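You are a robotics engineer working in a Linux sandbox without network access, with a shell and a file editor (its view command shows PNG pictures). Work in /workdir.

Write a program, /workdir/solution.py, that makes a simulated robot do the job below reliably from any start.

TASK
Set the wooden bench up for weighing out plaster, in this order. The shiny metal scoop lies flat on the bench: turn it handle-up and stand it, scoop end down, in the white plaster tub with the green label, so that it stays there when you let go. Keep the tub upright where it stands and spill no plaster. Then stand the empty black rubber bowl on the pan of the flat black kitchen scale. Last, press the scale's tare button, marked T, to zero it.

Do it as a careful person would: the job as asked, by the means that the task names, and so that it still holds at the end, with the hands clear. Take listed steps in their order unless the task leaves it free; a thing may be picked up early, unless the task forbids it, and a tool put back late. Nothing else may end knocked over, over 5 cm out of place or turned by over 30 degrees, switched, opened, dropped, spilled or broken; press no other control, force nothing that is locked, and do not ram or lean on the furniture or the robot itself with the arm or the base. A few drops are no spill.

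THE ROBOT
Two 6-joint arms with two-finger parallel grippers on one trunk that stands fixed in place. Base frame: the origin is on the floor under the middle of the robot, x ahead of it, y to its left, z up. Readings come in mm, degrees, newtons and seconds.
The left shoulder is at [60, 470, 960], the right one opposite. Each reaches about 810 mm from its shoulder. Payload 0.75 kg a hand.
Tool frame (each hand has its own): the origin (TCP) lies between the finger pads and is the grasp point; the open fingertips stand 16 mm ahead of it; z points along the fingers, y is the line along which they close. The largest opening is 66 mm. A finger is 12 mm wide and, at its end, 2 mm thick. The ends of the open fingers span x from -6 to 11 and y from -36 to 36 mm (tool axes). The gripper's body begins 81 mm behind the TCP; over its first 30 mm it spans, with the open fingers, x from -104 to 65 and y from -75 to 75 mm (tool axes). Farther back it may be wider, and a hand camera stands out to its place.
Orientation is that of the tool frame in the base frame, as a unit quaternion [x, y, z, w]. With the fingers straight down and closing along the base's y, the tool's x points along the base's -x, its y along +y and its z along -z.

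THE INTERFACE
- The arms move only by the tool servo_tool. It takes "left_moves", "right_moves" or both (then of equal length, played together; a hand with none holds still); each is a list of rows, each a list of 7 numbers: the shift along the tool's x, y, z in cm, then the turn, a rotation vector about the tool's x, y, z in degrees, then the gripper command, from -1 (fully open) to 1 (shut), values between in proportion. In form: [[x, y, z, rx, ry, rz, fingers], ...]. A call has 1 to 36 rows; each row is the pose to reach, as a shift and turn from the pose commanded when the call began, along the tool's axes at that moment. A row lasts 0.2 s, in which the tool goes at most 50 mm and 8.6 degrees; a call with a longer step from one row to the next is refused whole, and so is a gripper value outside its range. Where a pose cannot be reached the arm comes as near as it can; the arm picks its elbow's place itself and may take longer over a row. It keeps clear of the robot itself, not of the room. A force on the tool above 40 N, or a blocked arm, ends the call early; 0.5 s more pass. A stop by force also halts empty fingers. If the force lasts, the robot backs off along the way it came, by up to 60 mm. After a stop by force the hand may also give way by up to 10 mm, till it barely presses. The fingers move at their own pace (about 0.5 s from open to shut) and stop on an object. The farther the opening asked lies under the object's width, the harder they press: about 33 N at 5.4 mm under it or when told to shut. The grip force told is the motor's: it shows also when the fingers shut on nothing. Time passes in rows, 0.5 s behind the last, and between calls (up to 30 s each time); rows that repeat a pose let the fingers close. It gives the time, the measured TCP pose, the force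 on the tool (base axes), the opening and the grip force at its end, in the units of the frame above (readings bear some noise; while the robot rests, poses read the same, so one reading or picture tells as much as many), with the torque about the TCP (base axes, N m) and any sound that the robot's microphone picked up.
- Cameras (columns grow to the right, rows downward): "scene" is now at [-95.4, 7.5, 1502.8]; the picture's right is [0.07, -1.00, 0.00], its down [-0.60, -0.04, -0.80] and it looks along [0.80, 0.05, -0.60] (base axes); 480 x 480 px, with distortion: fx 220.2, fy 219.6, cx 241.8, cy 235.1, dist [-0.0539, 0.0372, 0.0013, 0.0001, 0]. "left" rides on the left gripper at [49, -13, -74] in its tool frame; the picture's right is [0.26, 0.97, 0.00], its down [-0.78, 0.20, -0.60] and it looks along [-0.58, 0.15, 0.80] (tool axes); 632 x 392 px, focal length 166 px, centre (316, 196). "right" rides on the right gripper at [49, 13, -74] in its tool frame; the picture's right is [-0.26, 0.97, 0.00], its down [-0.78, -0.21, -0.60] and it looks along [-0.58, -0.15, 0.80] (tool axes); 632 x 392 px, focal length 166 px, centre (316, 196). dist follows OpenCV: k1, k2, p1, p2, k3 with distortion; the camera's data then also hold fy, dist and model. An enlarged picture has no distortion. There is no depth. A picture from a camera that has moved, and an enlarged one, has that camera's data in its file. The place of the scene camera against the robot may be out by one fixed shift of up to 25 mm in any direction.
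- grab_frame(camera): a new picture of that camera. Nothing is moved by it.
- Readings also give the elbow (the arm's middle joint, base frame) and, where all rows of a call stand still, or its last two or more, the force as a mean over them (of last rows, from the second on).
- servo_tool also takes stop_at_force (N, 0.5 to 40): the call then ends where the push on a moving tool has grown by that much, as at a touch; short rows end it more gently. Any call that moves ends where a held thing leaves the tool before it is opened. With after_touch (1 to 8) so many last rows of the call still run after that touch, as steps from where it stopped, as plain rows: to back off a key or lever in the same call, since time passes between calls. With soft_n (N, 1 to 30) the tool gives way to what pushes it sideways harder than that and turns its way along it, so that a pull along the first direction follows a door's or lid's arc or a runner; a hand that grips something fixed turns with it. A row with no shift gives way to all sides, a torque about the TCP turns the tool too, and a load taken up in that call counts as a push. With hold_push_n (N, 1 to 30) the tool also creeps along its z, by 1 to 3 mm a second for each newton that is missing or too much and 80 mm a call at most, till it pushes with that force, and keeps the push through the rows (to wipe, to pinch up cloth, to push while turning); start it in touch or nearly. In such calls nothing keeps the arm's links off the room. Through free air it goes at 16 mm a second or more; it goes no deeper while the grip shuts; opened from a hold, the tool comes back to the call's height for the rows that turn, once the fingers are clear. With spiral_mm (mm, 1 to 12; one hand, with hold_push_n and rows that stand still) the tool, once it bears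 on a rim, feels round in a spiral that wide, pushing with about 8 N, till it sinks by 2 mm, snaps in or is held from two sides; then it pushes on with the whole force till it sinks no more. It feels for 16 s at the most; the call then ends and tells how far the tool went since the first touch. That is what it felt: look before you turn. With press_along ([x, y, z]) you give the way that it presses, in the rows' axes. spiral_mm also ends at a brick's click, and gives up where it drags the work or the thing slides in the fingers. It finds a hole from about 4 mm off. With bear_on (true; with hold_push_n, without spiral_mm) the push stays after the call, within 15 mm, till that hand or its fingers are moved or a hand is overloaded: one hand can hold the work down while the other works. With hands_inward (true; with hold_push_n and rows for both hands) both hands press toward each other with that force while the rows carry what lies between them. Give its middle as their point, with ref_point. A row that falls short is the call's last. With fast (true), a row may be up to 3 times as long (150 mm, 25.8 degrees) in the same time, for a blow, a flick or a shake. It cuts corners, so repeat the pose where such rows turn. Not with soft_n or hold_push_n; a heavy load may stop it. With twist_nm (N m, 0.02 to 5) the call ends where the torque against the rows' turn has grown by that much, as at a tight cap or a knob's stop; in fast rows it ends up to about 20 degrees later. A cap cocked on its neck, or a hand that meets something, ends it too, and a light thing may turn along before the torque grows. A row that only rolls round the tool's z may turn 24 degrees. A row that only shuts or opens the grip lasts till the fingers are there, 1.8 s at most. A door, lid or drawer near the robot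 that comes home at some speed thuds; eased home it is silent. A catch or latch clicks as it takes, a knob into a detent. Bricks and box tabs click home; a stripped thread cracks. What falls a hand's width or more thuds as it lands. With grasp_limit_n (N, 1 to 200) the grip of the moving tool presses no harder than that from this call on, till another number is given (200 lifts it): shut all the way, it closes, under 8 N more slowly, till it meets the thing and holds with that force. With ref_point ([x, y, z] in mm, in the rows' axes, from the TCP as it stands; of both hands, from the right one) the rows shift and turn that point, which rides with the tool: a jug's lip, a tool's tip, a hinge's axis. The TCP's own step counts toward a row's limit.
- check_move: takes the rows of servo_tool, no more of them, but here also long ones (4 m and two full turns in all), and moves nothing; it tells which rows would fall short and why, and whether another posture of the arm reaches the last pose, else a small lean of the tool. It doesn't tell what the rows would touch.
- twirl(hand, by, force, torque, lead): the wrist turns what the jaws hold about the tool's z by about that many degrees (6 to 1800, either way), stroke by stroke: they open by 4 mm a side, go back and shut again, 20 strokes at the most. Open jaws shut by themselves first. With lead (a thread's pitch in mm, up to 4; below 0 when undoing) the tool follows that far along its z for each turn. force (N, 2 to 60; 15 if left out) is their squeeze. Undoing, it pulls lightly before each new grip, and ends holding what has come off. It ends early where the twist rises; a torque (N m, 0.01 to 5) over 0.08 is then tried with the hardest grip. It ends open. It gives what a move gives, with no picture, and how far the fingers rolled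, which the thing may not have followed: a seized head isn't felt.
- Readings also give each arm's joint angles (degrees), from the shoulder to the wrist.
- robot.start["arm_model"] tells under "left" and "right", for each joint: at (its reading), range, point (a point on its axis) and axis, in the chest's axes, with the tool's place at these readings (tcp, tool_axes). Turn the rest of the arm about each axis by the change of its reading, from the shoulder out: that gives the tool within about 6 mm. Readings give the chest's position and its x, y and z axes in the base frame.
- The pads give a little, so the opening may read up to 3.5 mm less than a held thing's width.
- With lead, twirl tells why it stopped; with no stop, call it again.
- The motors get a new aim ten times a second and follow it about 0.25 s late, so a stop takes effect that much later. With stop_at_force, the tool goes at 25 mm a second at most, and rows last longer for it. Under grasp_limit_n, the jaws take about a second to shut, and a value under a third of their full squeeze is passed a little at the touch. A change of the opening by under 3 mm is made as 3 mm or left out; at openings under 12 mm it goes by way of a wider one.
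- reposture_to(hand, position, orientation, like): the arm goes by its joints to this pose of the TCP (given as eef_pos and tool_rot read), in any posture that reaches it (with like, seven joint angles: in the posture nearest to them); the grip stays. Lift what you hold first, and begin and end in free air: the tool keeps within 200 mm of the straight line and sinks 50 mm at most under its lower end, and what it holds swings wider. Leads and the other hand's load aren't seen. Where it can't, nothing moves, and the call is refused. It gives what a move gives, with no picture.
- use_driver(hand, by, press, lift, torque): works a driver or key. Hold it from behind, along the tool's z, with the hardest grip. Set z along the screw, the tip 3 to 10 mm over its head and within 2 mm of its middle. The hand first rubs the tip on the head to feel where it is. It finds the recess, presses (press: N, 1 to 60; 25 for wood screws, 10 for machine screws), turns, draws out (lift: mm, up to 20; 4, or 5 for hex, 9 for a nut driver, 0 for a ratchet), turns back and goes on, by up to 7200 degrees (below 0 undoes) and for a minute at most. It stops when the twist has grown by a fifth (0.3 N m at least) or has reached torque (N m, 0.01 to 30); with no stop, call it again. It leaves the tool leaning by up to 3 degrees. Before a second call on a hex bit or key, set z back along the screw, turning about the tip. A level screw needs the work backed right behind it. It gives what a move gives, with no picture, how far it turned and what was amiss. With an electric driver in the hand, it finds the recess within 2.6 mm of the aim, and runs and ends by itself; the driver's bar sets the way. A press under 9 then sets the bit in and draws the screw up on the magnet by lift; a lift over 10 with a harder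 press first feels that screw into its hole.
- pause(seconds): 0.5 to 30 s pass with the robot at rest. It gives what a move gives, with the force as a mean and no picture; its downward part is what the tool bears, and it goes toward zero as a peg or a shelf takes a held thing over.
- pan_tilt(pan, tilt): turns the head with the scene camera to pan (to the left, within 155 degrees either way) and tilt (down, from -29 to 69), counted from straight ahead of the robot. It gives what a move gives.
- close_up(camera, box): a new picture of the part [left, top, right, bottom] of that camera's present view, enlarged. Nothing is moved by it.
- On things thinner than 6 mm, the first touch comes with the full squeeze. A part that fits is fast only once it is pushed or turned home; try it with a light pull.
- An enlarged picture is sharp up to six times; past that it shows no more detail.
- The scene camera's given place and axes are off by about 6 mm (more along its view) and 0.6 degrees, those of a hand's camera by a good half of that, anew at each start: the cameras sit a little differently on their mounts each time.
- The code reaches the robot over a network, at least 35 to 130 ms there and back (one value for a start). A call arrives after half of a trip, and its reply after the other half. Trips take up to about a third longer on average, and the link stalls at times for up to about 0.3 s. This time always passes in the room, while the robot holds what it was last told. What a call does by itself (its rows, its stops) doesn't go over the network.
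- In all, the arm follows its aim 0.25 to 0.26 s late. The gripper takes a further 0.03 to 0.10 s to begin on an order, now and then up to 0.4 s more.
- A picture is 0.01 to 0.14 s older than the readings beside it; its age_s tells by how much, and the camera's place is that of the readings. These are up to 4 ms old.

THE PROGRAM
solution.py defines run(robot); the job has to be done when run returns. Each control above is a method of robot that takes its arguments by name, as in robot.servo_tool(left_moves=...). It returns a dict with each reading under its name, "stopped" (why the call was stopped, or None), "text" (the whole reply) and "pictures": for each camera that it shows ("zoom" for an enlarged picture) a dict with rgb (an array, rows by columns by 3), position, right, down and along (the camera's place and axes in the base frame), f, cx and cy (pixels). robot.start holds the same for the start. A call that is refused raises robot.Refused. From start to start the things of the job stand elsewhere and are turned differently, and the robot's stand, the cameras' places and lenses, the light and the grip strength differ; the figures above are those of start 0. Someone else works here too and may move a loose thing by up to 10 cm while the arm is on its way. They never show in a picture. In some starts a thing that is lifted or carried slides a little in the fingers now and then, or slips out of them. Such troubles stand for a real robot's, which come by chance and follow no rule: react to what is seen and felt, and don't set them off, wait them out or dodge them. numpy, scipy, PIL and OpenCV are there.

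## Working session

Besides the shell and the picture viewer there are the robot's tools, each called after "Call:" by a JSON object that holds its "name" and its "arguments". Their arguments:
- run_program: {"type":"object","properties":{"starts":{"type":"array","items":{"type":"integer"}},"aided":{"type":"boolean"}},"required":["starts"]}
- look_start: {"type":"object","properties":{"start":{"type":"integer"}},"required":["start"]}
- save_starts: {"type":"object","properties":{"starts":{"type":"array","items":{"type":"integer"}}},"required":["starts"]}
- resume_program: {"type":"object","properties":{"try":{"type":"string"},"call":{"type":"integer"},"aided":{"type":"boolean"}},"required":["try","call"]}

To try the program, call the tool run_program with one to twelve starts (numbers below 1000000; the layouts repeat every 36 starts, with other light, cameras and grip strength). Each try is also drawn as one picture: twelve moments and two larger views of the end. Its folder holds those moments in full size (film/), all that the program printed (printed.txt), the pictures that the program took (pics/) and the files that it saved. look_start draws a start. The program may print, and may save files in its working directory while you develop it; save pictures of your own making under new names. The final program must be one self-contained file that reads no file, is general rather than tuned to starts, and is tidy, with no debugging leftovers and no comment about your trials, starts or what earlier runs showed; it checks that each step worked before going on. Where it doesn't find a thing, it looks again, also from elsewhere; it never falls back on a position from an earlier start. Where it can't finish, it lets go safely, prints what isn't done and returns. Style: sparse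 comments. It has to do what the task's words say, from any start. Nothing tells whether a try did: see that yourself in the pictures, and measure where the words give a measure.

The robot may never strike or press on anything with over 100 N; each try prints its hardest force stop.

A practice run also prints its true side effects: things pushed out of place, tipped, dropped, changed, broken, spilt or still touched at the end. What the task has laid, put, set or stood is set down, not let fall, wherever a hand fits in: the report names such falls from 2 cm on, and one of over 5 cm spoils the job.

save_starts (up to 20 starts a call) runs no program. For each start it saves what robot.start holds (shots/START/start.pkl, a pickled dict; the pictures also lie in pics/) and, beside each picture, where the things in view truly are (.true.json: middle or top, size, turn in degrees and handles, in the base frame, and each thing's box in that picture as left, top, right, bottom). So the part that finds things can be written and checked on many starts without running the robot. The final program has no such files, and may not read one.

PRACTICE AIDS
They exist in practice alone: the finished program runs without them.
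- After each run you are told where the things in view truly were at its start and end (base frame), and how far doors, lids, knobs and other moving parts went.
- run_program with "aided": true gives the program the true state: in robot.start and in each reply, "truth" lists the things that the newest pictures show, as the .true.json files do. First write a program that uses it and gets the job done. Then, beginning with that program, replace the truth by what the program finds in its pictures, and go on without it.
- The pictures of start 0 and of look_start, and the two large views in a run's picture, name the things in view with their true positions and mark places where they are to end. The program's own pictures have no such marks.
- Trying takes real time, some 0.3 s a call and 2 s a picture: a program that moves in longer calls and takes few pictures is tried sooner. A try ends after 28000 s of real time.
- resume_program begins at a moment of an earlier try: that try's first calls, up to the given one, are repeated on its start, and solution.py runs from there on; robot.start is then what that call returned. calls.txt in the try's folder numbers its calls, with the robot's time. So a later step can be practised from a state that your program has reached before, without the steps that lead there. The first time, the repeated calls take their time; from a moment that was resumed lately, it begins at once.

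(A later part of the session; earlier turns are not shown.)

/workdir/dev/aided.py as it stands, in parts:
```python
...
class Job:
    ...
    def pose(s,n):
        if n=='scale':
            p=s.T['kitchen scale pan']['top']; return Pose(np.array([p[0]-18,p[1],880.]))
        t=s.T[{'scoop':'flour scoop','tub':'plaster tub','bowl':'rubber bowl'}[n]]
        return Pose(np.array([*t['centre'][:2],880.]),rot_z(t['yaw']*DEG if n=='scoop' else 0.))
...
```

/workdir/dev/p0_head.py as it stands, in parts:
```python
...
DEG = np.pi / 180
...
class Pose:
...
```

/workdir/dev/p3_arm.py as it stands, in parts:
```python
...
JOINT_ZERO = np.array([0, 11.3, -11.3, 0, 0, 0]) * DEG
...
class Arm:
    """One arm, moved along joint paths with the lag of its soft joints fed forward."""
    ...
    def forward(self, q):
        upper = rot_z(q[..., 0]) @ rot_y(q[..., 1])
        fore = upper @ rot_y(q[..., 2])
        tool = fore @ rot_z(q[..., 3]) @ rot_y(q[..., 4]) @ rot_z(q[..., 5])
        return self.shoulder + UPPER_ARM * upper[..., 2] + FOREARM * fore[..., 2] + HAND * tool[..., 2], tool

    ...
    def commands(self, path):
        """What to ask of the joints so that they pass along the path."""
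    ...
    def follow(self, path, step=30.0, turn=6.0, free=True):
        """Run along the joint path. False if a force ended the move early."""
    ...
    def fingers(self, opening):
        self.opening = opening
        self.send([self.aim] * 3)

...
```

View /workdir/runs/016_start31/film.png

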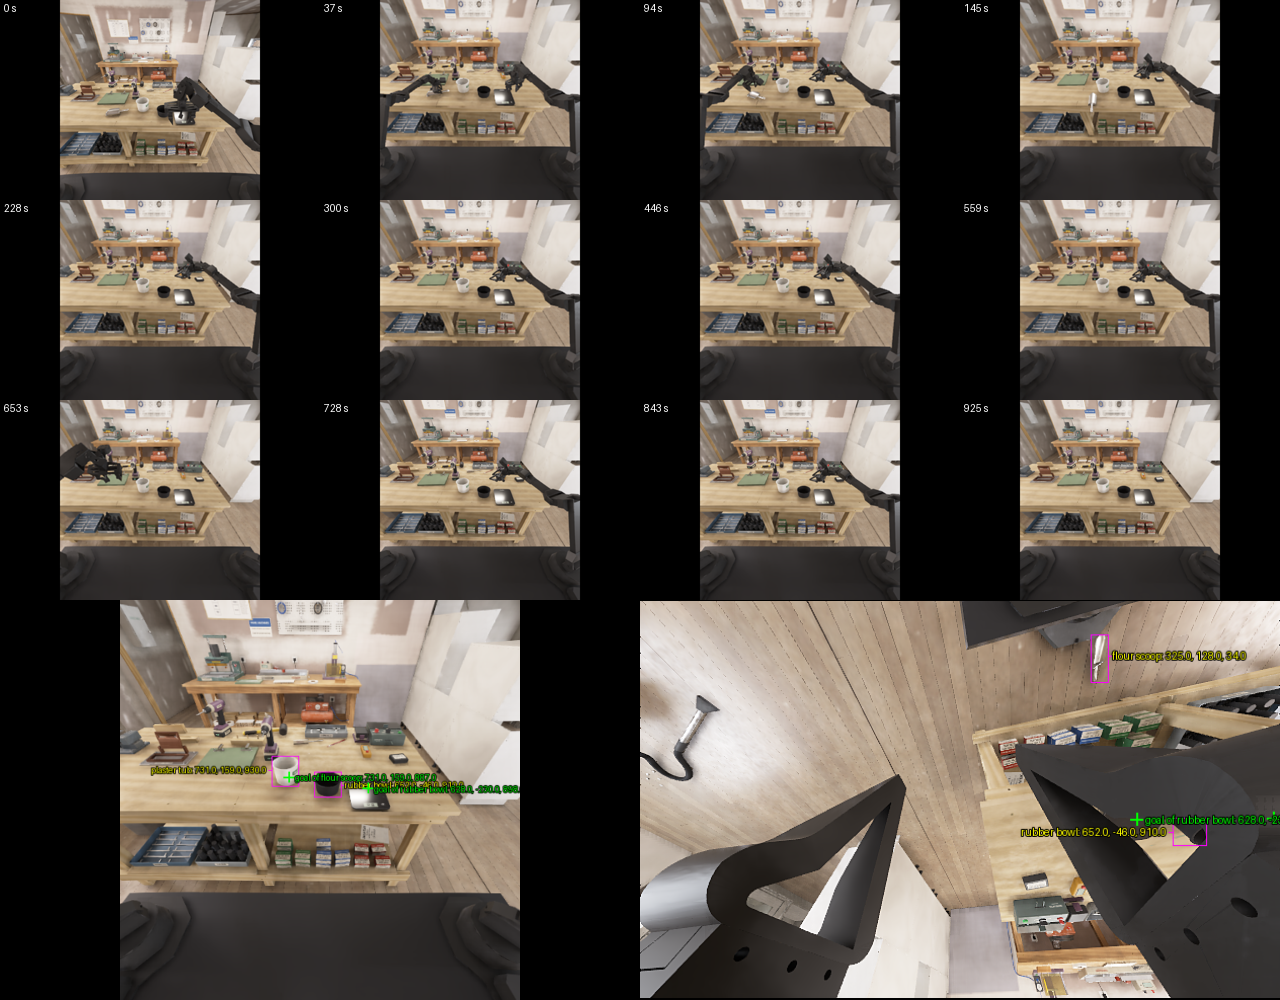

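```bash
cd /workdir/dev && cat > x2.py <<'E'
np.set_printoptions(precision=0,suppress=True)
def run(robot):
    r = robot.pause(seconds=0.5)
    robot.start = dict(r, arm_model={'left': {'point': [0, [60, 470, 0]]}}); robot.start['chest position'] = [0, 0, 960]
    a = Arm(robot, 'left'); a.opening = 0; a.aim_known = True
    def tr():
        t = [t for t in robot.grab_frame(camera='scene')['truth'] if 'scoop' in t['name']]
        print(a.pose.p, a.width, [(t['centre'], t['yaw'], t['tilt'], t['handles']) for t in t])
    q = np.array(Q1 if a.pose.p[0] > 550 else Q2) * a.signs * DEG + JOINT_ZERO
    q0 = a.q; a.aim = Pose(*a.forward(next(a.commands([q0]))))
    tr()
    for k in (1, 2, 3):
        a.follow([q0 + (q - q0) * (k - 1 + j / 4) / 3 for j in (1, 2, 3, 4)]); tr()
    a.fingers(40); robot.pause(seconds=2); tr()
Q1, Q2 = [19.2, 29.5, 47, 0.7, 65.6, -67.8], [29.9, 24.8, 68.7, -0.6, 77, -132.6]
E
cat p0_head.py p1_things.py p2_vision.py p3_arm.py x2.py > ../solution.py
```

```text
(no output)
```

Call:
{"name": "resume_program", "arguments": {"try": "016_start31", "call": 95, "aided": true}}

```text
start 31: the program ran to its end; ended at 181 s after 11 calls; force stops 0; side effects: scoop on the floor; picture: runs/017_start31/film.png
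truly, at the start (base frame, mm): flour scoop middle [654.0, 398.0, 901.0], turned -78.0 degrees; plaster tub middle [731.0, 159.0, 930.0], turned 0.0 degrees; rubber bowl middle [652.0, -46.0, 910.0], turned -9.0 degrees; kitchen scale pan top [628.0, -230.0, 898.0], turned -90.0 degrees
truly, at the end (base frame, mm): flour scoop middle [661.0, 235.0, 21.0], turned 21.0 degrees; plaster tub middle [731.0, 159.0, 930.0], turned 0.0 degrees; rubber bowl middle [652.0, -46.0, 910.0], turned -9.0 degrees; kitchen scale pan top [628.0, -230.0, 898.0], turned -90.0 degrees; kitchen scale tare button middle [524.0, -285.0, 899.0], slid to -0.0 (shut 0.0, open 2.0); kitchen scale middle [610.0, -230.0, 889.0], turned -90.0 degrees; cordless driver chuck middle [878.0, 274.0, 1076.0], turned to -0.0 degrees (shut 0.0, open 360.0); cordless driver trigger middle [950.0, 279.0, 1028.0], slid to -0.0 (shut 0.0, open 8.0)
truly, parts that move: cordless driver chuck turns from 0 (shut) to 360 (open) degrees: -0 at the start, -0 to -0 on the way, -0 at the end; kitchen scale tare button slides from 0 (shut) to 2 (open) mm: -0 at the start, -0 to -0 on the way, -0 at the end; cordless driver trigger slides from 0 (shut) to 8 (open) mm: -0 at the start, -0 to -0 on the way, -0 at the end
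[484. 223. 947.] 15.2 [([527.0, 227.0, 944.0], -171.0, 170, [[462.0, 218.0, 940.0]])]
[490. 221. 960.] 15.2 [([532.0, 227.0, 959.0], -168.0, 171, [[468.0, 215.0, 953.0]])]
[499. 221. 979.] 0.0 [([687.0, 216.0, 46.0], 27.0, 61, [[743.0, 241.0, 23.0]])]
[ 506.  216. 1003.] 0.0 [([661.0, 235.0, 21.0], 21.0, 1, [[722.0, 259.0, 25.0]])]
[ 507.  216. 1006.] 40.0 [([661.0, 235.0, 21.0], 21.0, 0, [[721.0, 260.0, 25.0]])]
```

Call:
{"name": "resume_program", "arguments": {"try": "016_start31", "call": 61, "aided": true}}

```text
start 31: the program ran to its end; ended at 115 s after 11 calls; force stops 0; side effects: none; picture: runs/018_start31/film.png
truly, at the start (base frame, mm): flour scoop middle [654.0, 398.0, 901.0], turned -78.0 degrees; plaster tub middle [731.0, 159.0, 930.0], turned 0.0 degrees; rubber bowl middle [652.0, -46.0, 910.0], turned -9.0 degrees; kitchen scale pan top [628.0, -230.0, 898.0], turned -90.0 degrees
truly, at the end (base frame, mm): flour scoop middle [555.0, 284.0, 901.0], turned 179.0 degrees; plaster tub middle [731.0, 158.0, 930.0], turned 0.0 degrees; rubber bowl middle [652.0, -46.0, 910.0], turned -9.0 degrees; kitchen scale pan top [628.0, -230.0, 898.0], turned -90.0 degrees; cordless driver chuck middle [878.0, 274.0, 1076.0], turned to -0.0 degrees (shut 0.0, open 360.0); kitchen scale middle [610.0, -230.0, 889.0], turned -90.0 degrees; cordless driver trigger middle [950.0, 279.0, 1028.0], slid to -0.0 (shut 0.0, open 8.0); cordless driver middle [975.0, 281.0, 1016.0], turned -86.0 degrees; cordless driver direction switch middle [995.0, 282.0, 1113.0], turned to 0.0 degrees (shut 0.0, open 90.0); battery pack middle [960.0, 280.0, 905.0], turned -86.0 degrees; hinged door middle [934.0, 530.0, 897.0], turned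 -88.0 degrees
truly, parts that move: cordless driver chuck turns from 0 (shut) to 360 (open) degrees: -0 at the start, -0 to -0 on the way, -0 at the end; cordless driver direction switch turns from 0 (shut) to 90 (open) degrees: 0 at the start, 0 to 0 on the way, 0 at the end; cordless driver trigger slides from 0 (shut) to 8 (open) mm: -0 at the start, -0 to -0 on the way, -0 at the end
[589. 354. 959.] 16.5 [([601.0, 389.0, 949.0], -115.0, 1, [[575.0, 329.0, 954.0]])]
[611. 324. 996.] 16.5 [([620.0, 360.0, 985.0], -108.0, 14, [[601.0, 298.0, 996.0]])]
[ 627.  294. 1047.] 16.5 [([635.0, 328.0, 1031.0], -103.0, 28, [[621.0, 269.0, 1056.0]])]
[ 637.  267. 1108.] 0.0 [([555.0, 285.0, 901.0], 179.0, 19, [[490.0, 284.0, 905.0]])]
[ 637.  267. 1108.] 40.0 [([555.0, 284.0, 901.0], 179.0, 21, [[490.0, 283.0, 905.0]])]
```

```bash
cd /workdir/dev && sed -i 's/^    tr()$/    tr(); a.fingers(a.width - UNDER); print("force", a.reply["left_grasp_force"]); tr()/' x2.py && echo "UNDER = 3.0" >> x2.py && cat x2.py | tail -12 && cat p0_head.py p1_things.py p2_vision.py p3_arm.py x2.py > ../solution.py; grep -h "^9[0-3] \|^8[89] " ../runs/011_start14/log.txt | cut -c1-200; cat ../runs/011_start14/printed.txt | cut -c1-200 | tail -12
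```

```text
    a = Arm(robot, 'left'); a.opening = 0; a.aim_known = True
    def tr():
        t = [t for t in robot.grab_frame(camera='scene')['truth'] if 'scoop' in t['name']]
        print(a.pose.p, a.width, [(t['centre'], t['yaw'], t['tilt'], t['handles']) for t in t])
    q = np.array(Q1 if a.pose.p[0] > 550 else Q2) * a.signs * DEG + JOINT_ZERO
    q0 = a.q; a.aim = Pose(*a.forward(next(a.commands([q0]))))
    tr(); a.fingers(a.width - UNDER); print("force", a.reply["left_grasp_force"]); tr()
    for k in (1, 2, 3):
        a.follow([q0 + (q - q0) * (k - 1 + j / 4) / 3 for j in (1, 2, 3, 4)]); tr()
    a.fingers(40); robot.pause(seconds=2); tr()
Q1, Q2 = [19.2, 29.5, 47, 0.7, 65.6, -67.8], [29.9, 24.8, 68.7, -0.6, 77, -132.6]
UNDER = 3.0
88 146.6 fingers<take:scoop<take_scoop left [545.5 263.7 910.3] w 16.3 F [2.8, -2.0, 6.3] q [25.0, 24.8, 0.0, 86.8, -7.1, 48.5, -84.0] 
89 148.3 take:scoop<take_scoop left [540.  263.7 953.1] w 16.0 F [0.8, -0.5, -10.2] q [25.2, 21.8, 0.0, 82.8, -6.2, 56.5, -84.8] 
91 None pic 22 take_scoop scoop ([567.0, 299.0, 928.0], -121.0, 19, [[536.0, 246.0, 950.0]]) tub ([515.0, 93.0, 930.0], -75.0, 0, None) bowl ([587.0, -78.0, 910.0], -166.0, 0, None)
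92 151.8  left [ 519.2  262.9 1001.8] w 0.0 F [-4.9, 1.7, -2.9] q [26.4, 16.4, 0.0, 81.5, -6.0, 63.3, -84.5] 
           ~~~~~~~~~~~^^^^^^^^^^
  File "solution.py", line 1193, in follow
    r = _follow(self, path, *a, **k)
  File "solution.py", line 467, in follow
    if not self.send(poses[i:i + 28]):
           ~~~~~~~~~^^^^^^^^^^^^^^^^^
  File "solution.py", line 483, in send
    self.read(reply)
    ~~~~~~~~~^^^^^^^
  File "solution.py", line 413, in read
    raise Failed(f"the {side} hand has lost its hold")
<run_path>.Failed: the left hand has lost its hold
```

Call:
{"name": "resume_program", "arguments": {"try": "016_start31", "call": 95, "aided": true}}

```text
start 31: the program ran to its end; ended at 182 s after 13 calls; force stops 0; side effects: none; picture: runs/019_start31/film.png
truly, at the start (base frame, mm): flour scoop middle [654.0, 398.0, 901.0], turned -78.0 degrees; plaster tub middle [731.0, 159.0, 930.0], turned 0.0 degrees; rubber bowl middle [652.0, -46.0, 910.0], turned -9.0 degrees; kitchen scale pan top [628.0, -230.0, 898.0], turned -90.0 degrees
truly, at the end (base frame, mm): flour scoop middle [519.0, 218.0, 894.0], turned -162.0 degrees; plaster tub middle [731.0, 159.0, 930.0], turned 0.0 degrees; rubber bowl middle [652.0, -46.0, 910.0], turned -9.0 degrees; kitchen scale pan top [628.0, -230.0, 898.0], turned -90.0 degrees; kitchen scale tare button middle [524.0, -285.0, 899.0], slid to -0.0 (shut 0.0, open 2.0); kitchen scale middle [610.0, -230.0, 889.0], turned -90.0 degrees; cordless driver chuck middle [878.0, 274.0, 1076.0], turned to -0.0 degrees (shut 0.0, open 360.0); cordless driver trigger middle [950.0, 279.0, 1028.0], slid to -0.0 (shut 0.0, open 8.0)
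truly, parts that move: kitchen scale tare button slides from 0 (shut) to 2 (open) mm: -0 at the start, -0 to -0 on the way, -0 at the end; cordless driver chuck turns from 0 (shut) to 360 (open) degrees: -0 at the start, -0 to -0 on the way, -0 at the end; cordless driver trigger slides from 0 (shut) to 8 (open) mm: -0 at the start, -0 to -0 on the way, -0 at the end
[485. 224. 947.] 15.2 [([527.0, 227.0, 944.0], -171.0, 170, [[462.0, 218.0, 940.0]])]
force 16.9
[485. 224. 948.] 15.5 [([528.0, 227.0, 945.0], -170.0, 170, [[463.0, 218.0, 941.0]])]
[490. 221. 961.] 15.5 [([533.0, 226.0, 960.0], -168.0, 171, [[468.0, 214.0, 954.0]])]
[498. 221. 978.] 12.0 [([519.0, 218.0, 894.0], -162.0, 169, [[456.0, 200.0, 890.0]])]
[ 506.  216. 1003.] 12.0 [([519.0, 218.0, 894.0], -162.0, 169, [[456.0, 200.0, 890.0]])]
[ 508.  216. 1005.] 40.0 [([519.0, 218.0, 894.0], -162.0, 169, [[456.0, 200.0, 890.0]])]
```

Call:
{"name": "resume_program", "arguments": {"try": "016_start31", "call": 61, "aided": true}}

```text
start 31: the program ran to its end; ended at 116 s after 13 calls; force stops 0; side effects: none; picture: runs/020_start31/film.png
truly, at the start (base frame, mm): flour scoop middle [654.0, 398.0, 901.0], turned -78.0 degrees; plaster tub middle [731.0, 159.0, 930.0], turned 0.0 degrees; rubber bowl middle [652.0, -46.0, 910.0], turned -9.0 degrees; kitchen scale pan top [628.0, -230.0, 898.0], turned -90.0 degrees
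truly, at the end (base frame, mm): flour scoop middle [607.0, 248.0, 901.0], turned 168.0 degrees; plaster tub middle [741.0, 133.0, 930.0], turned 7.0 degrees; rubber bowl middle [652.0, -46.0, 910.0], turned -9.0 degrees; kitchen scale pan top [628.0, -230.0, 898.0], turned -90.0 degrees; cordless driver chuck middle [878.0, 274.0, 1076.0], turned to -0.0 degrees (shut 0.0, open 360.0); kitchen scale middle [610.0, -230.0, 889.0], turned -90.0 degrees; cordless driver trigger middle [950.0, 279.0, 1028.0], slid to -0.0 (shut 0.0, open 8.0); cordless driver middle [975.0, 281.0, 1016.0], turned -86.0 degrees; cordless driver direction switch middle [995.0, 282.0, 1113.0], turned to 0.0 degrees (shut 0.0, open 90.0); battery pack middle [960.0, 280.0, 905.0], turned -86.0 degrees; hinged door middle [934.0, 530.0, 897.0], turned -88.0 degrees
truly, parts that move: cordless driver chuck turns from 0 (shut) to 360 (open) degrees: -0 at the start, -0 to -0 on the way, -0 at the end; cordless driver trigger slides from 0 (shut) to 8 (open) mm: -0 at the start, -0 to -0 on the way, -0 at the end; cordless driver direction switch turns from 0 (shut) to 90 (open) degrees: 0 at the start, 0 to 0 on the way, 0 at the end
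[589. 354. 958.] 16.5 [([601.0, 389.0, 949.0], -115.0, 1, [[575.0, 329.0, 954.0]])]
force 17.1
[589. 353. 961.] 16.8 [([601.0, 388.0, 943.0], -114.0, 19, [[578.0, 332.0, 968.0]])]
[610. 324. 997.] 16.8 [([620.0, 357.0, 978.0], -111.0, 26, [[600.0, 303.0, 1009.0]])]
[ 627.  294. 1046.] 16.8 [([637.0, 325.0, 1024.0], -110.0, 40, [[618.0, 275.0, 1063.0]])]
[ 638.  265. 1102.] 15.0 [([683.0, 244.0, 1046.0], 166.0, 49, [[645.0, 253.0, 1098.0]])]
[ 638.  264. 1107.] 40.0 [([607.0, 248.0, 901.0], 168.0, 21, [[542.0, 258.0, 905.0]])]
```

```bash
cd /workdir/dev && ls -la && cat build.sh && wc -l p*.py && cat p0_head.py p3_arm.py
```

```text
total 292
drwxr-xr-x 2 agent agent  4096 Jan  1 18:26 .
drwxr-xr-x 8 agent agent  4096 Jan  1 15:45 ..
-rw-r--r-- 1 agent agent  9252 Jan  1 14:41 aided.py
-rw-r--r-- 1 agent agent   769 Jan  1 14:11 an1.py
-rw-r--r-- 1 agent agent   556 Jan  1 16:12 an2.py
-rw-r--r-- 1 agent agent   393 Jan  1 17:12 an3.py
-rw-r--r-- 1 agent agent   720 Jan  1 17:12 an4.py
-rw-r--r-- 1 agent agent   193 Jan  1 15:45 build.sh
-rw-r--r-- 1 agent agent  1463 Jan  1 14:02 e1.py
-rw-r--r-- 1 agent agent  1798 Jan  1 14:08 e2.py
-rw-r--r-- 1 agent agent   460 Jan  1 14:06 g1.py
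-rw-r--r-- 1 agent agent  2378 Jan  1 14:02 k0.py
-rw-r--r-- 1 agent agent   987 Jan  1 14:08 kin.py
-rw-r--r-- 1 agent agent   259 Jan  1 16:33 lg.sh
-rw-r--r-- 1 agent agent  3401 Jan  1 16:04 lib.py
-rw-r--r-- 1 agent agent   675 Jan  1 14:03 mont.py
-rw-r--r-- 1 agent agent  2207 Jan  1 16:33 p0_head.py
-rw-r--r-- 1 agent agent  3788 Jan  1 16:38 p1_things.py
-rw-r--r-- 1 agent agent  8872 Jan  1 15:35 p2_old.py
-rw-r--r-- 1 agent agent  8841 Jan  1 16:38 p2_vision.py
-rw-r--r-- 1 agent agent 11800 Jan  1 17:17 p3_arm.py
-rw-r--r-- 1 agent agent  7166 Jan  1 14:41 p4_old.py
-rw-r--r-- 1 agent agent  9349 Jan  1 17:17 p4_plan.py
-rw-r--r-- 1 agent agent 19256 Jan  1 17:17 p5_job.py
-rw-r--r-- 1 agent agent 17903 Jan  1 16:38 p5_old.py
-rw-r--r-- 1 agent agent  1342 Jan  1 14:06 reach.py
-rw-r--r-- 1 agent agent   879 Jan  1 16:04 sf.py
-rw-r--r-- 1 agent agent   839 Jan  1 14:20 show.py
-rw-r--r-- 1 agent agent  3918 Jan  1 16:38 spy.py
-rw-r--r-- 1 agent agent   619 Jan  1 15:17 t1.py
-rw-r--r-- 1 agent agent   768 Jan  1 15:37 t10.py
-rw-r--r-- 1 agent agent   747 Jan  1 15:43 t11.py
-rw-r--r-- 1 agent agent  1255 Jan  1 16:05 t12.py
-rw-r--r-- 1 agent agent   292 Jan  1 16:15 t13.py
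-rw-r--r-- 1 agent agent   972 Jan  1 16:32 t14.py
-rw-r--r-- 1 agent agent   514 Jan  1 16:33 t15.py
-rw-r--r-- 1 agent agent  1134 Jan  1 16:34 t16.py
-rw-r--r-- 1 agent agent   795 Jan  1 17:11 t17.py
-rw-r--r-- 1 agent agent  2760 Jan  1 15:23 t2.py
-rw-r--r-- 1 agent agent  1437 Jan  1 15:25 t3.py
-rw-r--r-- 1 agent agent  1018 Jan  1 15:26 t4.py
-rw-r--r-- 1 agent agent  1117 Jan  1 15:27 t5.py
-rw-r--r-- 1 agent agent  1290 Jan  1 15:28 t6.py
-rw-r--r-- 1 agent agent   711 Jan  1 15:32 t7.py
-rw-r--r-- 1 agent agent   876 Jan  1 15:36 t8.py
-rw-r--r-- 1 agent agent   951 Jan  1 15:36 t9.py
-rw-r--r-- 1 agent agent  1301 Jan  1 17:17 t_plan.py
-rw-r--r-- 1 agent agent   210 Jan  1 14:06 truth.py
-rw-r--r-- 1 agent agent   941 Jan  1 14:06 util.py
-rw-r--r-- 1 agent agent   802 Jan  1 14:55 v1.py
-rw-r--r-- 1 agent agent   690 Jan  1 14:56 v2.py
-rw-r--r-- 1 agent agent   795 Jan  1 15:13 v3.py
-rw-r--r-- 1 agent agent  1130 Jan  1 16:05 x1.py
-rw-r--r-- 1 agent agent   960 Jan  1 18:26 x2.py
cd /workdir/dev; cat p0_head.py p1_things.py p2_vision.py p3_arm.py p4_plan.py p5_job.py $@ > ../solution.py; python -m py_compile ../solution.py; python -m pyflakes ../solution.py 2>/dev/null
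   90 p0_head.py
   87 p1_things.py
  161 p2_old.py
  154 p2_vision.py
  246 p3_arm.py
  152 p4_old.py
  208 p4_plan.py
  418 p5_job.py
  380 p5_old.py
 1896 total
"""Stand the scoop in the plaster tub, put the bowl on the scale and tare the scale."""
import itertools
from dataclasses import dataclass, field, replace

import cv2
import numpy as np
from scipy.signal import find_peaks
from scipy.spatial.transform import Rotation

# Lengths are in mm, angles in radians.
DEG = np.pi / 180
UP = np.array([0.0, 0.0, 1.0])
BENCH_Z = 880.0
# The part of the bench top that the arms can work on.
WORK_LOW, WORK_HIGH = np.array([440.0, -540.0]), np.array([790.0, 540.0])


class Failed(Exception):
    """A step could not be done."""


def unit(v):
    return v / np.linalg.norm(v, axis=-1, keepdims=True)


def wrap(a):
    return (a + np.pi) % (2 * np.pi) - np.pi


def rot_z(a):
    c, s, o = np.cos(a), np.sin(a), np.zeros(np.shape(a))
    return np.stack([c, -s, o, s, c, o, o, o, o + 1], -1).reshape(np.shape(a) + (3, 3))


def rot_y(a):
    c, s, o = np.cos(a), np.sin(a), np.zeros(np.shape(a))
    return np.stack([c, o, s, o, o + 1, o, -s, o, c], -1).reshape(np.shape(a) + (3, 3))


def rot(vector):
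    return Rotation.from_rotvec(vector).as_matrix()


def rotvec(matrix):
    return Rotation.from_matrix(matrix).as_rotvec()


def heading(v):
    return np.arctan2(v[1], v[0])


def frame(y, z):
    return np.stack([np.cross(y, z), y, z], -1)


def pointing(yaw, tilt):
    """Tool axes with the fingers swung out from straight down by tilt, toward yaw."""
    return rot_z(yaw) @ rot_y(np.pi - tilt)


@dataclass
class Pose:
    p: np.ndarray
    R: np.ndarray = field(default_factory=lambda: np.eye(3))

    def __matmul__(self, other):
        return Pose(self.p + self.R @ other.p, self.R @ other.R)

    def __call__(self, points):
        return self.p + np.asarray(points, float) @ self.R.T

    def inverse(self):
        return Pose(-self.R.T @ self.p, self.R.T)

    def shifted(self, by):
        return Pose(self.p + by, self.R)

    def backed(self, by):
        return self.shifted(-by * self.R[:, 2])

    def level(self):
        return Pose(self.p, rot_z(heading(self.R[:, 0])))

    def apart(self, other):
        return np.linalg.norm(self.p - other.p)

    def angle_to(self, other):
        return np.linalg.norm(rotvec(self.R.T @ other.R))


# ---------------------------------------------------------------- arms

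UPPER_ARM, FOREARM, HAND = 305.9, 300.0, 200.0
LONGEST = 598.0  # from the shoulder to the wrist
JOINT_ZERO = np.array([0, 11.3, -11.3, 0, 0, 0]) * DEG
JOINT_LOW = np.array([-170, -60, 0, -168, -100, -170]) * DEG
JOINT_HIGH = np.array([170, 78, 150, 168, 121, 170]) * DEG
# Friction and weight leave each joint this far off its command as it falls or rises (at 500 mm of reach).
LAG = np.array([[0.15, 2.6, 0.8, 0.3, 0.25, 0.17], [-0.15, 0.45, -0.05, -0.2, -0.2, -0.2]]) * DEG
WIDEST, EMPTY = 66.0, 0.7


def hand_points(opening):
    """Points on the hull of the hand in tool axes; the first four are the fingertips."""
    w = opening / 2
    points = [(x, s * (w + out), z)
              for out, z, xs in ((2, 16, (-6, 11)), (20, -20, (-12, 16)), (42, -52, (-18, 20)))
              for x in xs for s in (-1, 1)]
    points += [(x, y, z) for x in (-40, 0, 40) for y in (-75, -38, 0, 38, 75) for z in (-81, -115)]
    points += [(x, y, z) for x in (-104, -72, 65) for y in (-35, 0, 35) for z in (-81, -115)]
    points += [(55, -15, -62), (55, 15, -62)]
    points += [(45 * np.cos(a), 45 * np.sin(a), z) for a in np.arange(8) * 45 * DEG for z in (-160, -215)]
    return np.array(points, float)


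def finger_parts(opening):
    """A convex part round each finger, in tool axes."""
    sections = ((18, 7, 2), (-15, 13, 17), (-30, 14, 35), (-45, 19, 36), (-62, 21, 36))
    return [np.array([(x, s * (opening / 2 + out), z) for z, half, thick in sections
                      for x in (-half, half) for out in (-1, thick)]) for s in (-1, 1)]


def hand_parts(opening):
    return finger_parts(opening) + [hand_points(opening)[12:]]


def clearance(points, posts):
    """Least distance of each set of points from the bench and from posts (x, y, radius, top)."""
    gap = points[..., 2] - BENCH_Z
    for x, y, radius, top in posts:
        side = np.hypot(points[..., 0] - x, points[..., 1] - y) - radius
        over = points[..., 2] - top
        outside = np.hypot(np.maximum(side, 0), np.maximum(over, 0))
        gap = np.minimum(gap, outside + np.minimum(np.maximum(side, over), 0))
    return gap.min(-1)


def tool_pose(reply, side):
    return Pose(np.array(reply[side + "_eef_pos"], float), Rotation.from_quat(reply[side + "_tool_rot"]).as_matrix())


@dataclass
class Load:
    """A thing in the hand: its hull, its pose in tool axes, where it came from and the opening that frees it."""
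    hull: np.ndarray
    held: Pose
    source: Pose
    opening: float


class Arm:
    """One arm, moved along joint paths with the lag of its soft joints fed forward."""

    def __init__(self, robot, side):
        self.robot, self.side = robot, side
        start = robot.start
        self.shoulder = np.add(start["chest position"], start["arm_model"][side]["point"][1])
        self.signs = np.array([-1, 1, 1, -1, 1, -1]) if side == "left" else np.ones(6)
        self.load = None
        self.read(start)
        self.aim = self.pose
        self.aim_known = False
        self.rising = np.zeros(6, int)
        self.extra_lag = np.zeros((2, 6))
        self.opening = WIDEST

    def read(self, reply):
        side = self.side
        self.reply = reply
        self.pose = tool_pose(reply, side)
        self.q = np.delete(reply[side + "_joint angles"], 2) * self.signs * DEG + JOINT_ZERO
        self.width = reply[side + "_width"]
        if self.load and self.width < EMPTY:
            self.load = None
            raise Failed(f"the {side} hand has lost its hold")

    def forward(self, q):
        upper = rot_z(q[..., 0]) @ rot_y(q[..., 1])
        fore = upper @ rot_y(q[..., 2])
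        tool = fore @ rot_z(q[..., 3]) @ rot_y(q[..., 4]) @ rot_z(q[..., 5])
        return self.shoulder + UPPER_ARM * upper[..., 2] + FOREARM * fore[..., 2] + HAND * tool[..., 2], tool

    def stretch(self, pose):
        return np.linalg.norm(pose.backed(HAND).p - self.shoulder)

    def joints(self, pose, near=None):
        """Elbow-up joint angles, with the wrist bent forward or as near to `near` as can be."""
        wrist = pose.backed(HAND).p - self.shoulder
        span = min(np.linalg.norm(wrist), UPPER_ARM + FOREARM - 1.5)
        yaw, slope = heading(wrist), np.arccos(unit(wrist)[2])
        inner, outer = (np.arccos((a * a + span * span - b * b) / (2 * a * span))
                        for a, b in ((UPPER_ARM, FOREARM), (FOREARM, UPPER_ARM)))
        m = (rot_z(yaw) @ rot_y(slope + outer)).T @ pose.R
        q = np.array([yaw, slope - inner, inner + outer, np.arctan2(m[1, 2], m[0, 2]),
                      np.arccos(np.clip(m[2, 2], -1, 1)), np.arctan2(m[2, 1], -m[2, 0])])
        if near is None:
            return q
        options = [near + wrap(c - near) for c in (q, q * [1, 1, 1, 1, -1, 1] + [0, 0, 0, np.pi, 0, np.pi])]
        return min(options, key=lambda c: np.abs(c - near).sum())

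    def strain(self, *poses):
        """How awkward these poses are to pass through in turn: 0 if easy, inf if out of reach."""
        cost, q = 0.0, None
        for pose in poses:
            q, stretch = self.joints(pose, q), self.stretch(pose)
            margin = np.minimum(q - JOINT_LOW, JOINT_HIGH - q)[3:].min()
            if stretch > LONGEST or margin < 0:
                return np.inf
            awkward = [(stretch - 562) / 14, (stretch - 584) / 3, 2 - margin / (7 * DEG), 4 - abs(q[4]) / (7 * DEG)]
            cost = max(cost, (np.maximum(awkward, 0) ** 2).sum())
        return cost

    def commands(self, path):
        """What to ask of the joints so that they pass along the path."""
        furthest = self.q
        for q in path:
            turned = np.where(self.rising, furthest - q, q - furthest) > 0.2 * DEG
            self.rising = self.rising ^ turned
            furthest = np.where(turned, q, np.where(self.rising, np.maximum(furthest, q), np.minimum(furthest, q)))
            reach = UPPER_ARM * np.sin(q[1]) + FOREARM * np.sin(q[1] + q[2])
            lag = self.rising.choose(LAG + self.extra_lag) * [1, reach / 500, 1, 1, 1, 1]
            yield np.clip(q - lag, JOINT_LOW, JOINT_HIGH)

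    def follow(self, path, step=30.0, turn=6.0, free=True):
        """Run along the joint path. False if a force ended the move early."""
        begin, poses = self.q, [self.aim]
        for p, R in zip(*self.forward(np.array(list(self.commands(path))))):
            last = poses[-1]
            spin = rotvec(last.R.T @ R)
            n = int(max(np.linalg.norm(p - last.p) / step, np.linalg.norm(spin) / (turn * DEG))) + 1
            poses += [Pose(last.p + (p - last.p) * k / n, last.R @ rot(spin * k / n)) for k in range(1, n + 1)]
        poses = poses[1:] + poses[-1:]
        if not all(self.send(poses[i:i + 35]) for i in range(0, len(poses), 35)):
            return False
        miss = self.q - path[-1]
        if np.abs(miss).max() > 4 * DEG:
            self.aim_known = False
        elif free:
            learn = (np.abs(self.q - begin) > 0.5 * DEG) * np.array([1, 1, 1, 0, 0, 0])
            self.extra_lag[self.rising, range(6)] += 0.35 * learn * np.clip(miss, -0.6 * DEG, 0.6 * DEG)
        return True

    def send(self, poses):
        back = self.aim.inverse()
        grip = 1 - 2 * self.opening / WIDEST
        rows = [[*(step.p / 10), *(rotvec(step.R) / DEG), grip] for step in (back @ pose for pose in poses)]
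        reply = self.robot.servo_tool(**{self.side + "_moves": np.array(rows).tolist()})
        self.aim = poses[-1]
        if reply["stopped"]:
            self.aim, self.aim_known = tool_pose(reply, self.side), False
        self.read(reply)
        return not reply["stopped"]

    def reposture(self, q):
        """Go to these joints by an absolute move, after which the commanded pose is known."""
        p, R = self.forward(q)
        like = np.insert((q - JOINT_ZERO) * self.signs / DEG, 2, 0)
        self.read(self.robot.reposture_to(hand=self.side, position=p.tolist(), like=like.tolist(),
                                          orientation=Rotation.from_matrix(R).as_quat().tolist()))
        self.aim, self.aim_known = Pose(p, R), not self.reply["stopped"]

    def fingers(self, opening):
        self.opening = opening
        self.send([self.aim] * 3)

    def release(self, opening):
        self.load = None
        self.fingers(opening)

    def line(self, goal, step=20.0):
        begin, spin = self.pose, rotvec(self.pose.R.T @ goal.R)
        n = int(max(np.linalg.norm(goal.p - begin.p) / (0.8 * step), np.linalg.norm(spin) / (4 * DEG))) + 1
        path = [self.q]
        for k in range(1, n + 1):
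            between = Pose(begin.p + (goal.p - begin.p) * k / n, begin.R @ rot(spin * k / n))
            path.append(self.joints(between, path[-1]))
        return self.follow(path[1:])

    def reach(self, goal, within=4.0):
        """Go straight to the goal and work off what the joints fall short by."""
        for _ in range(3):
            if not (self.line(goal) or self.line(goal)):
                raise Failed(f"the {self.side} hand has met something")
            if self.pose.apart(goal) < within:
                break

    def feel(self, goal, beyond, step=6.0, lag=9.0):
        """Creep down to the goal and on, till something clicks or the soft arm lags behind. Tells if it did."""
        for height in np.arange(self.pose.p[2] - goal.p[2] - step, -beyond - step / 2, -step):
            target = goal.shifted(height * UP)
            # Friction alone can pass for a force on a stretched arm, so one stop is not yet a touch.
            moved = any(self.follow([self.joints(target, self.q)], step=5.0, free=False) for _ in range(2))
            if not moved or self.pose.p[2] - target.p[2] > lag or self.heard("click"):
                return True
        return False

    def heard(self, sound):
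        return any(line.startswith("heard") and sound in line for line in self.reply["text"].splitlines())

    def travel(self, goal, posts):
        """Swing over to the goal, arching as high as it takes to clear the posts."""
        points = hand_points(max(self.width, self.opening))
        if self.load:
            points = np.vstack([points, self.load.held(self.load.hull)])
        q = self.joints(goal)
        for _ in range(2):
            if not self.aim_known:
                self.reposture(next(self.commands([self.q])))
            if self.follow(self.arch(q, posts, points)) and self.aim_known:
                return
        raise Failed(f"the {self.side} arm is held up on its way")

    def arch(self, goal, posts, points):
        def path(n, raised, folded):
            t = np.linspace(0, 1, n + 1)[:, None]
            bump = np.sin(np.pi * t) * np.array([0, -raised, folded, 0, 0, 0])
            return self.q + (goal - self.q) * t * t * (3 - 2 * t) + bump

        def cost(shape):
            q = path(24, *shape)
            if q[:, 2].min() < min(self.q[2], goal[2], 50 * DEG) - 2 * DEG:
                return np.inf
            p, R = self.forward(q)
            swept = p[:, None] + points @ R.transpose(0, 2, 1)
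            gaps = clearance(swept, posts)
            wanted = np.minimum(45, np.minimum(gaps[0] + 4 * np.arange(25), gaps[-1] + 4 * np.arange(25)[::-1]))
            beyond = swept[..., 0].max() - swept[[0, -1], :, 0].max()
            return max(0, (wanted - gaps).max()) + 0.3 * max(0, beyond) + (shape[0] + abs(shape[1])) / (8 * DEG)

        shape = min(itertools.product(np.arange(0, 50, 5) * DEG, np.arange(-20, 41, 10) * DEG), key=cost)
        p, R = self.forward(path(24, *shape))
        pace = max(np.linalg.norm(np.diff(p, axis=0), axis=1).max() / 28,
                   np.linalg.norm(rotvec(R[:-1].transpose(0, 2, 1) @ R[1:]), axis=1).max() / (5.5 * DEG))
        return path(int(24 * pace) + 2, *shape)[1:]
```

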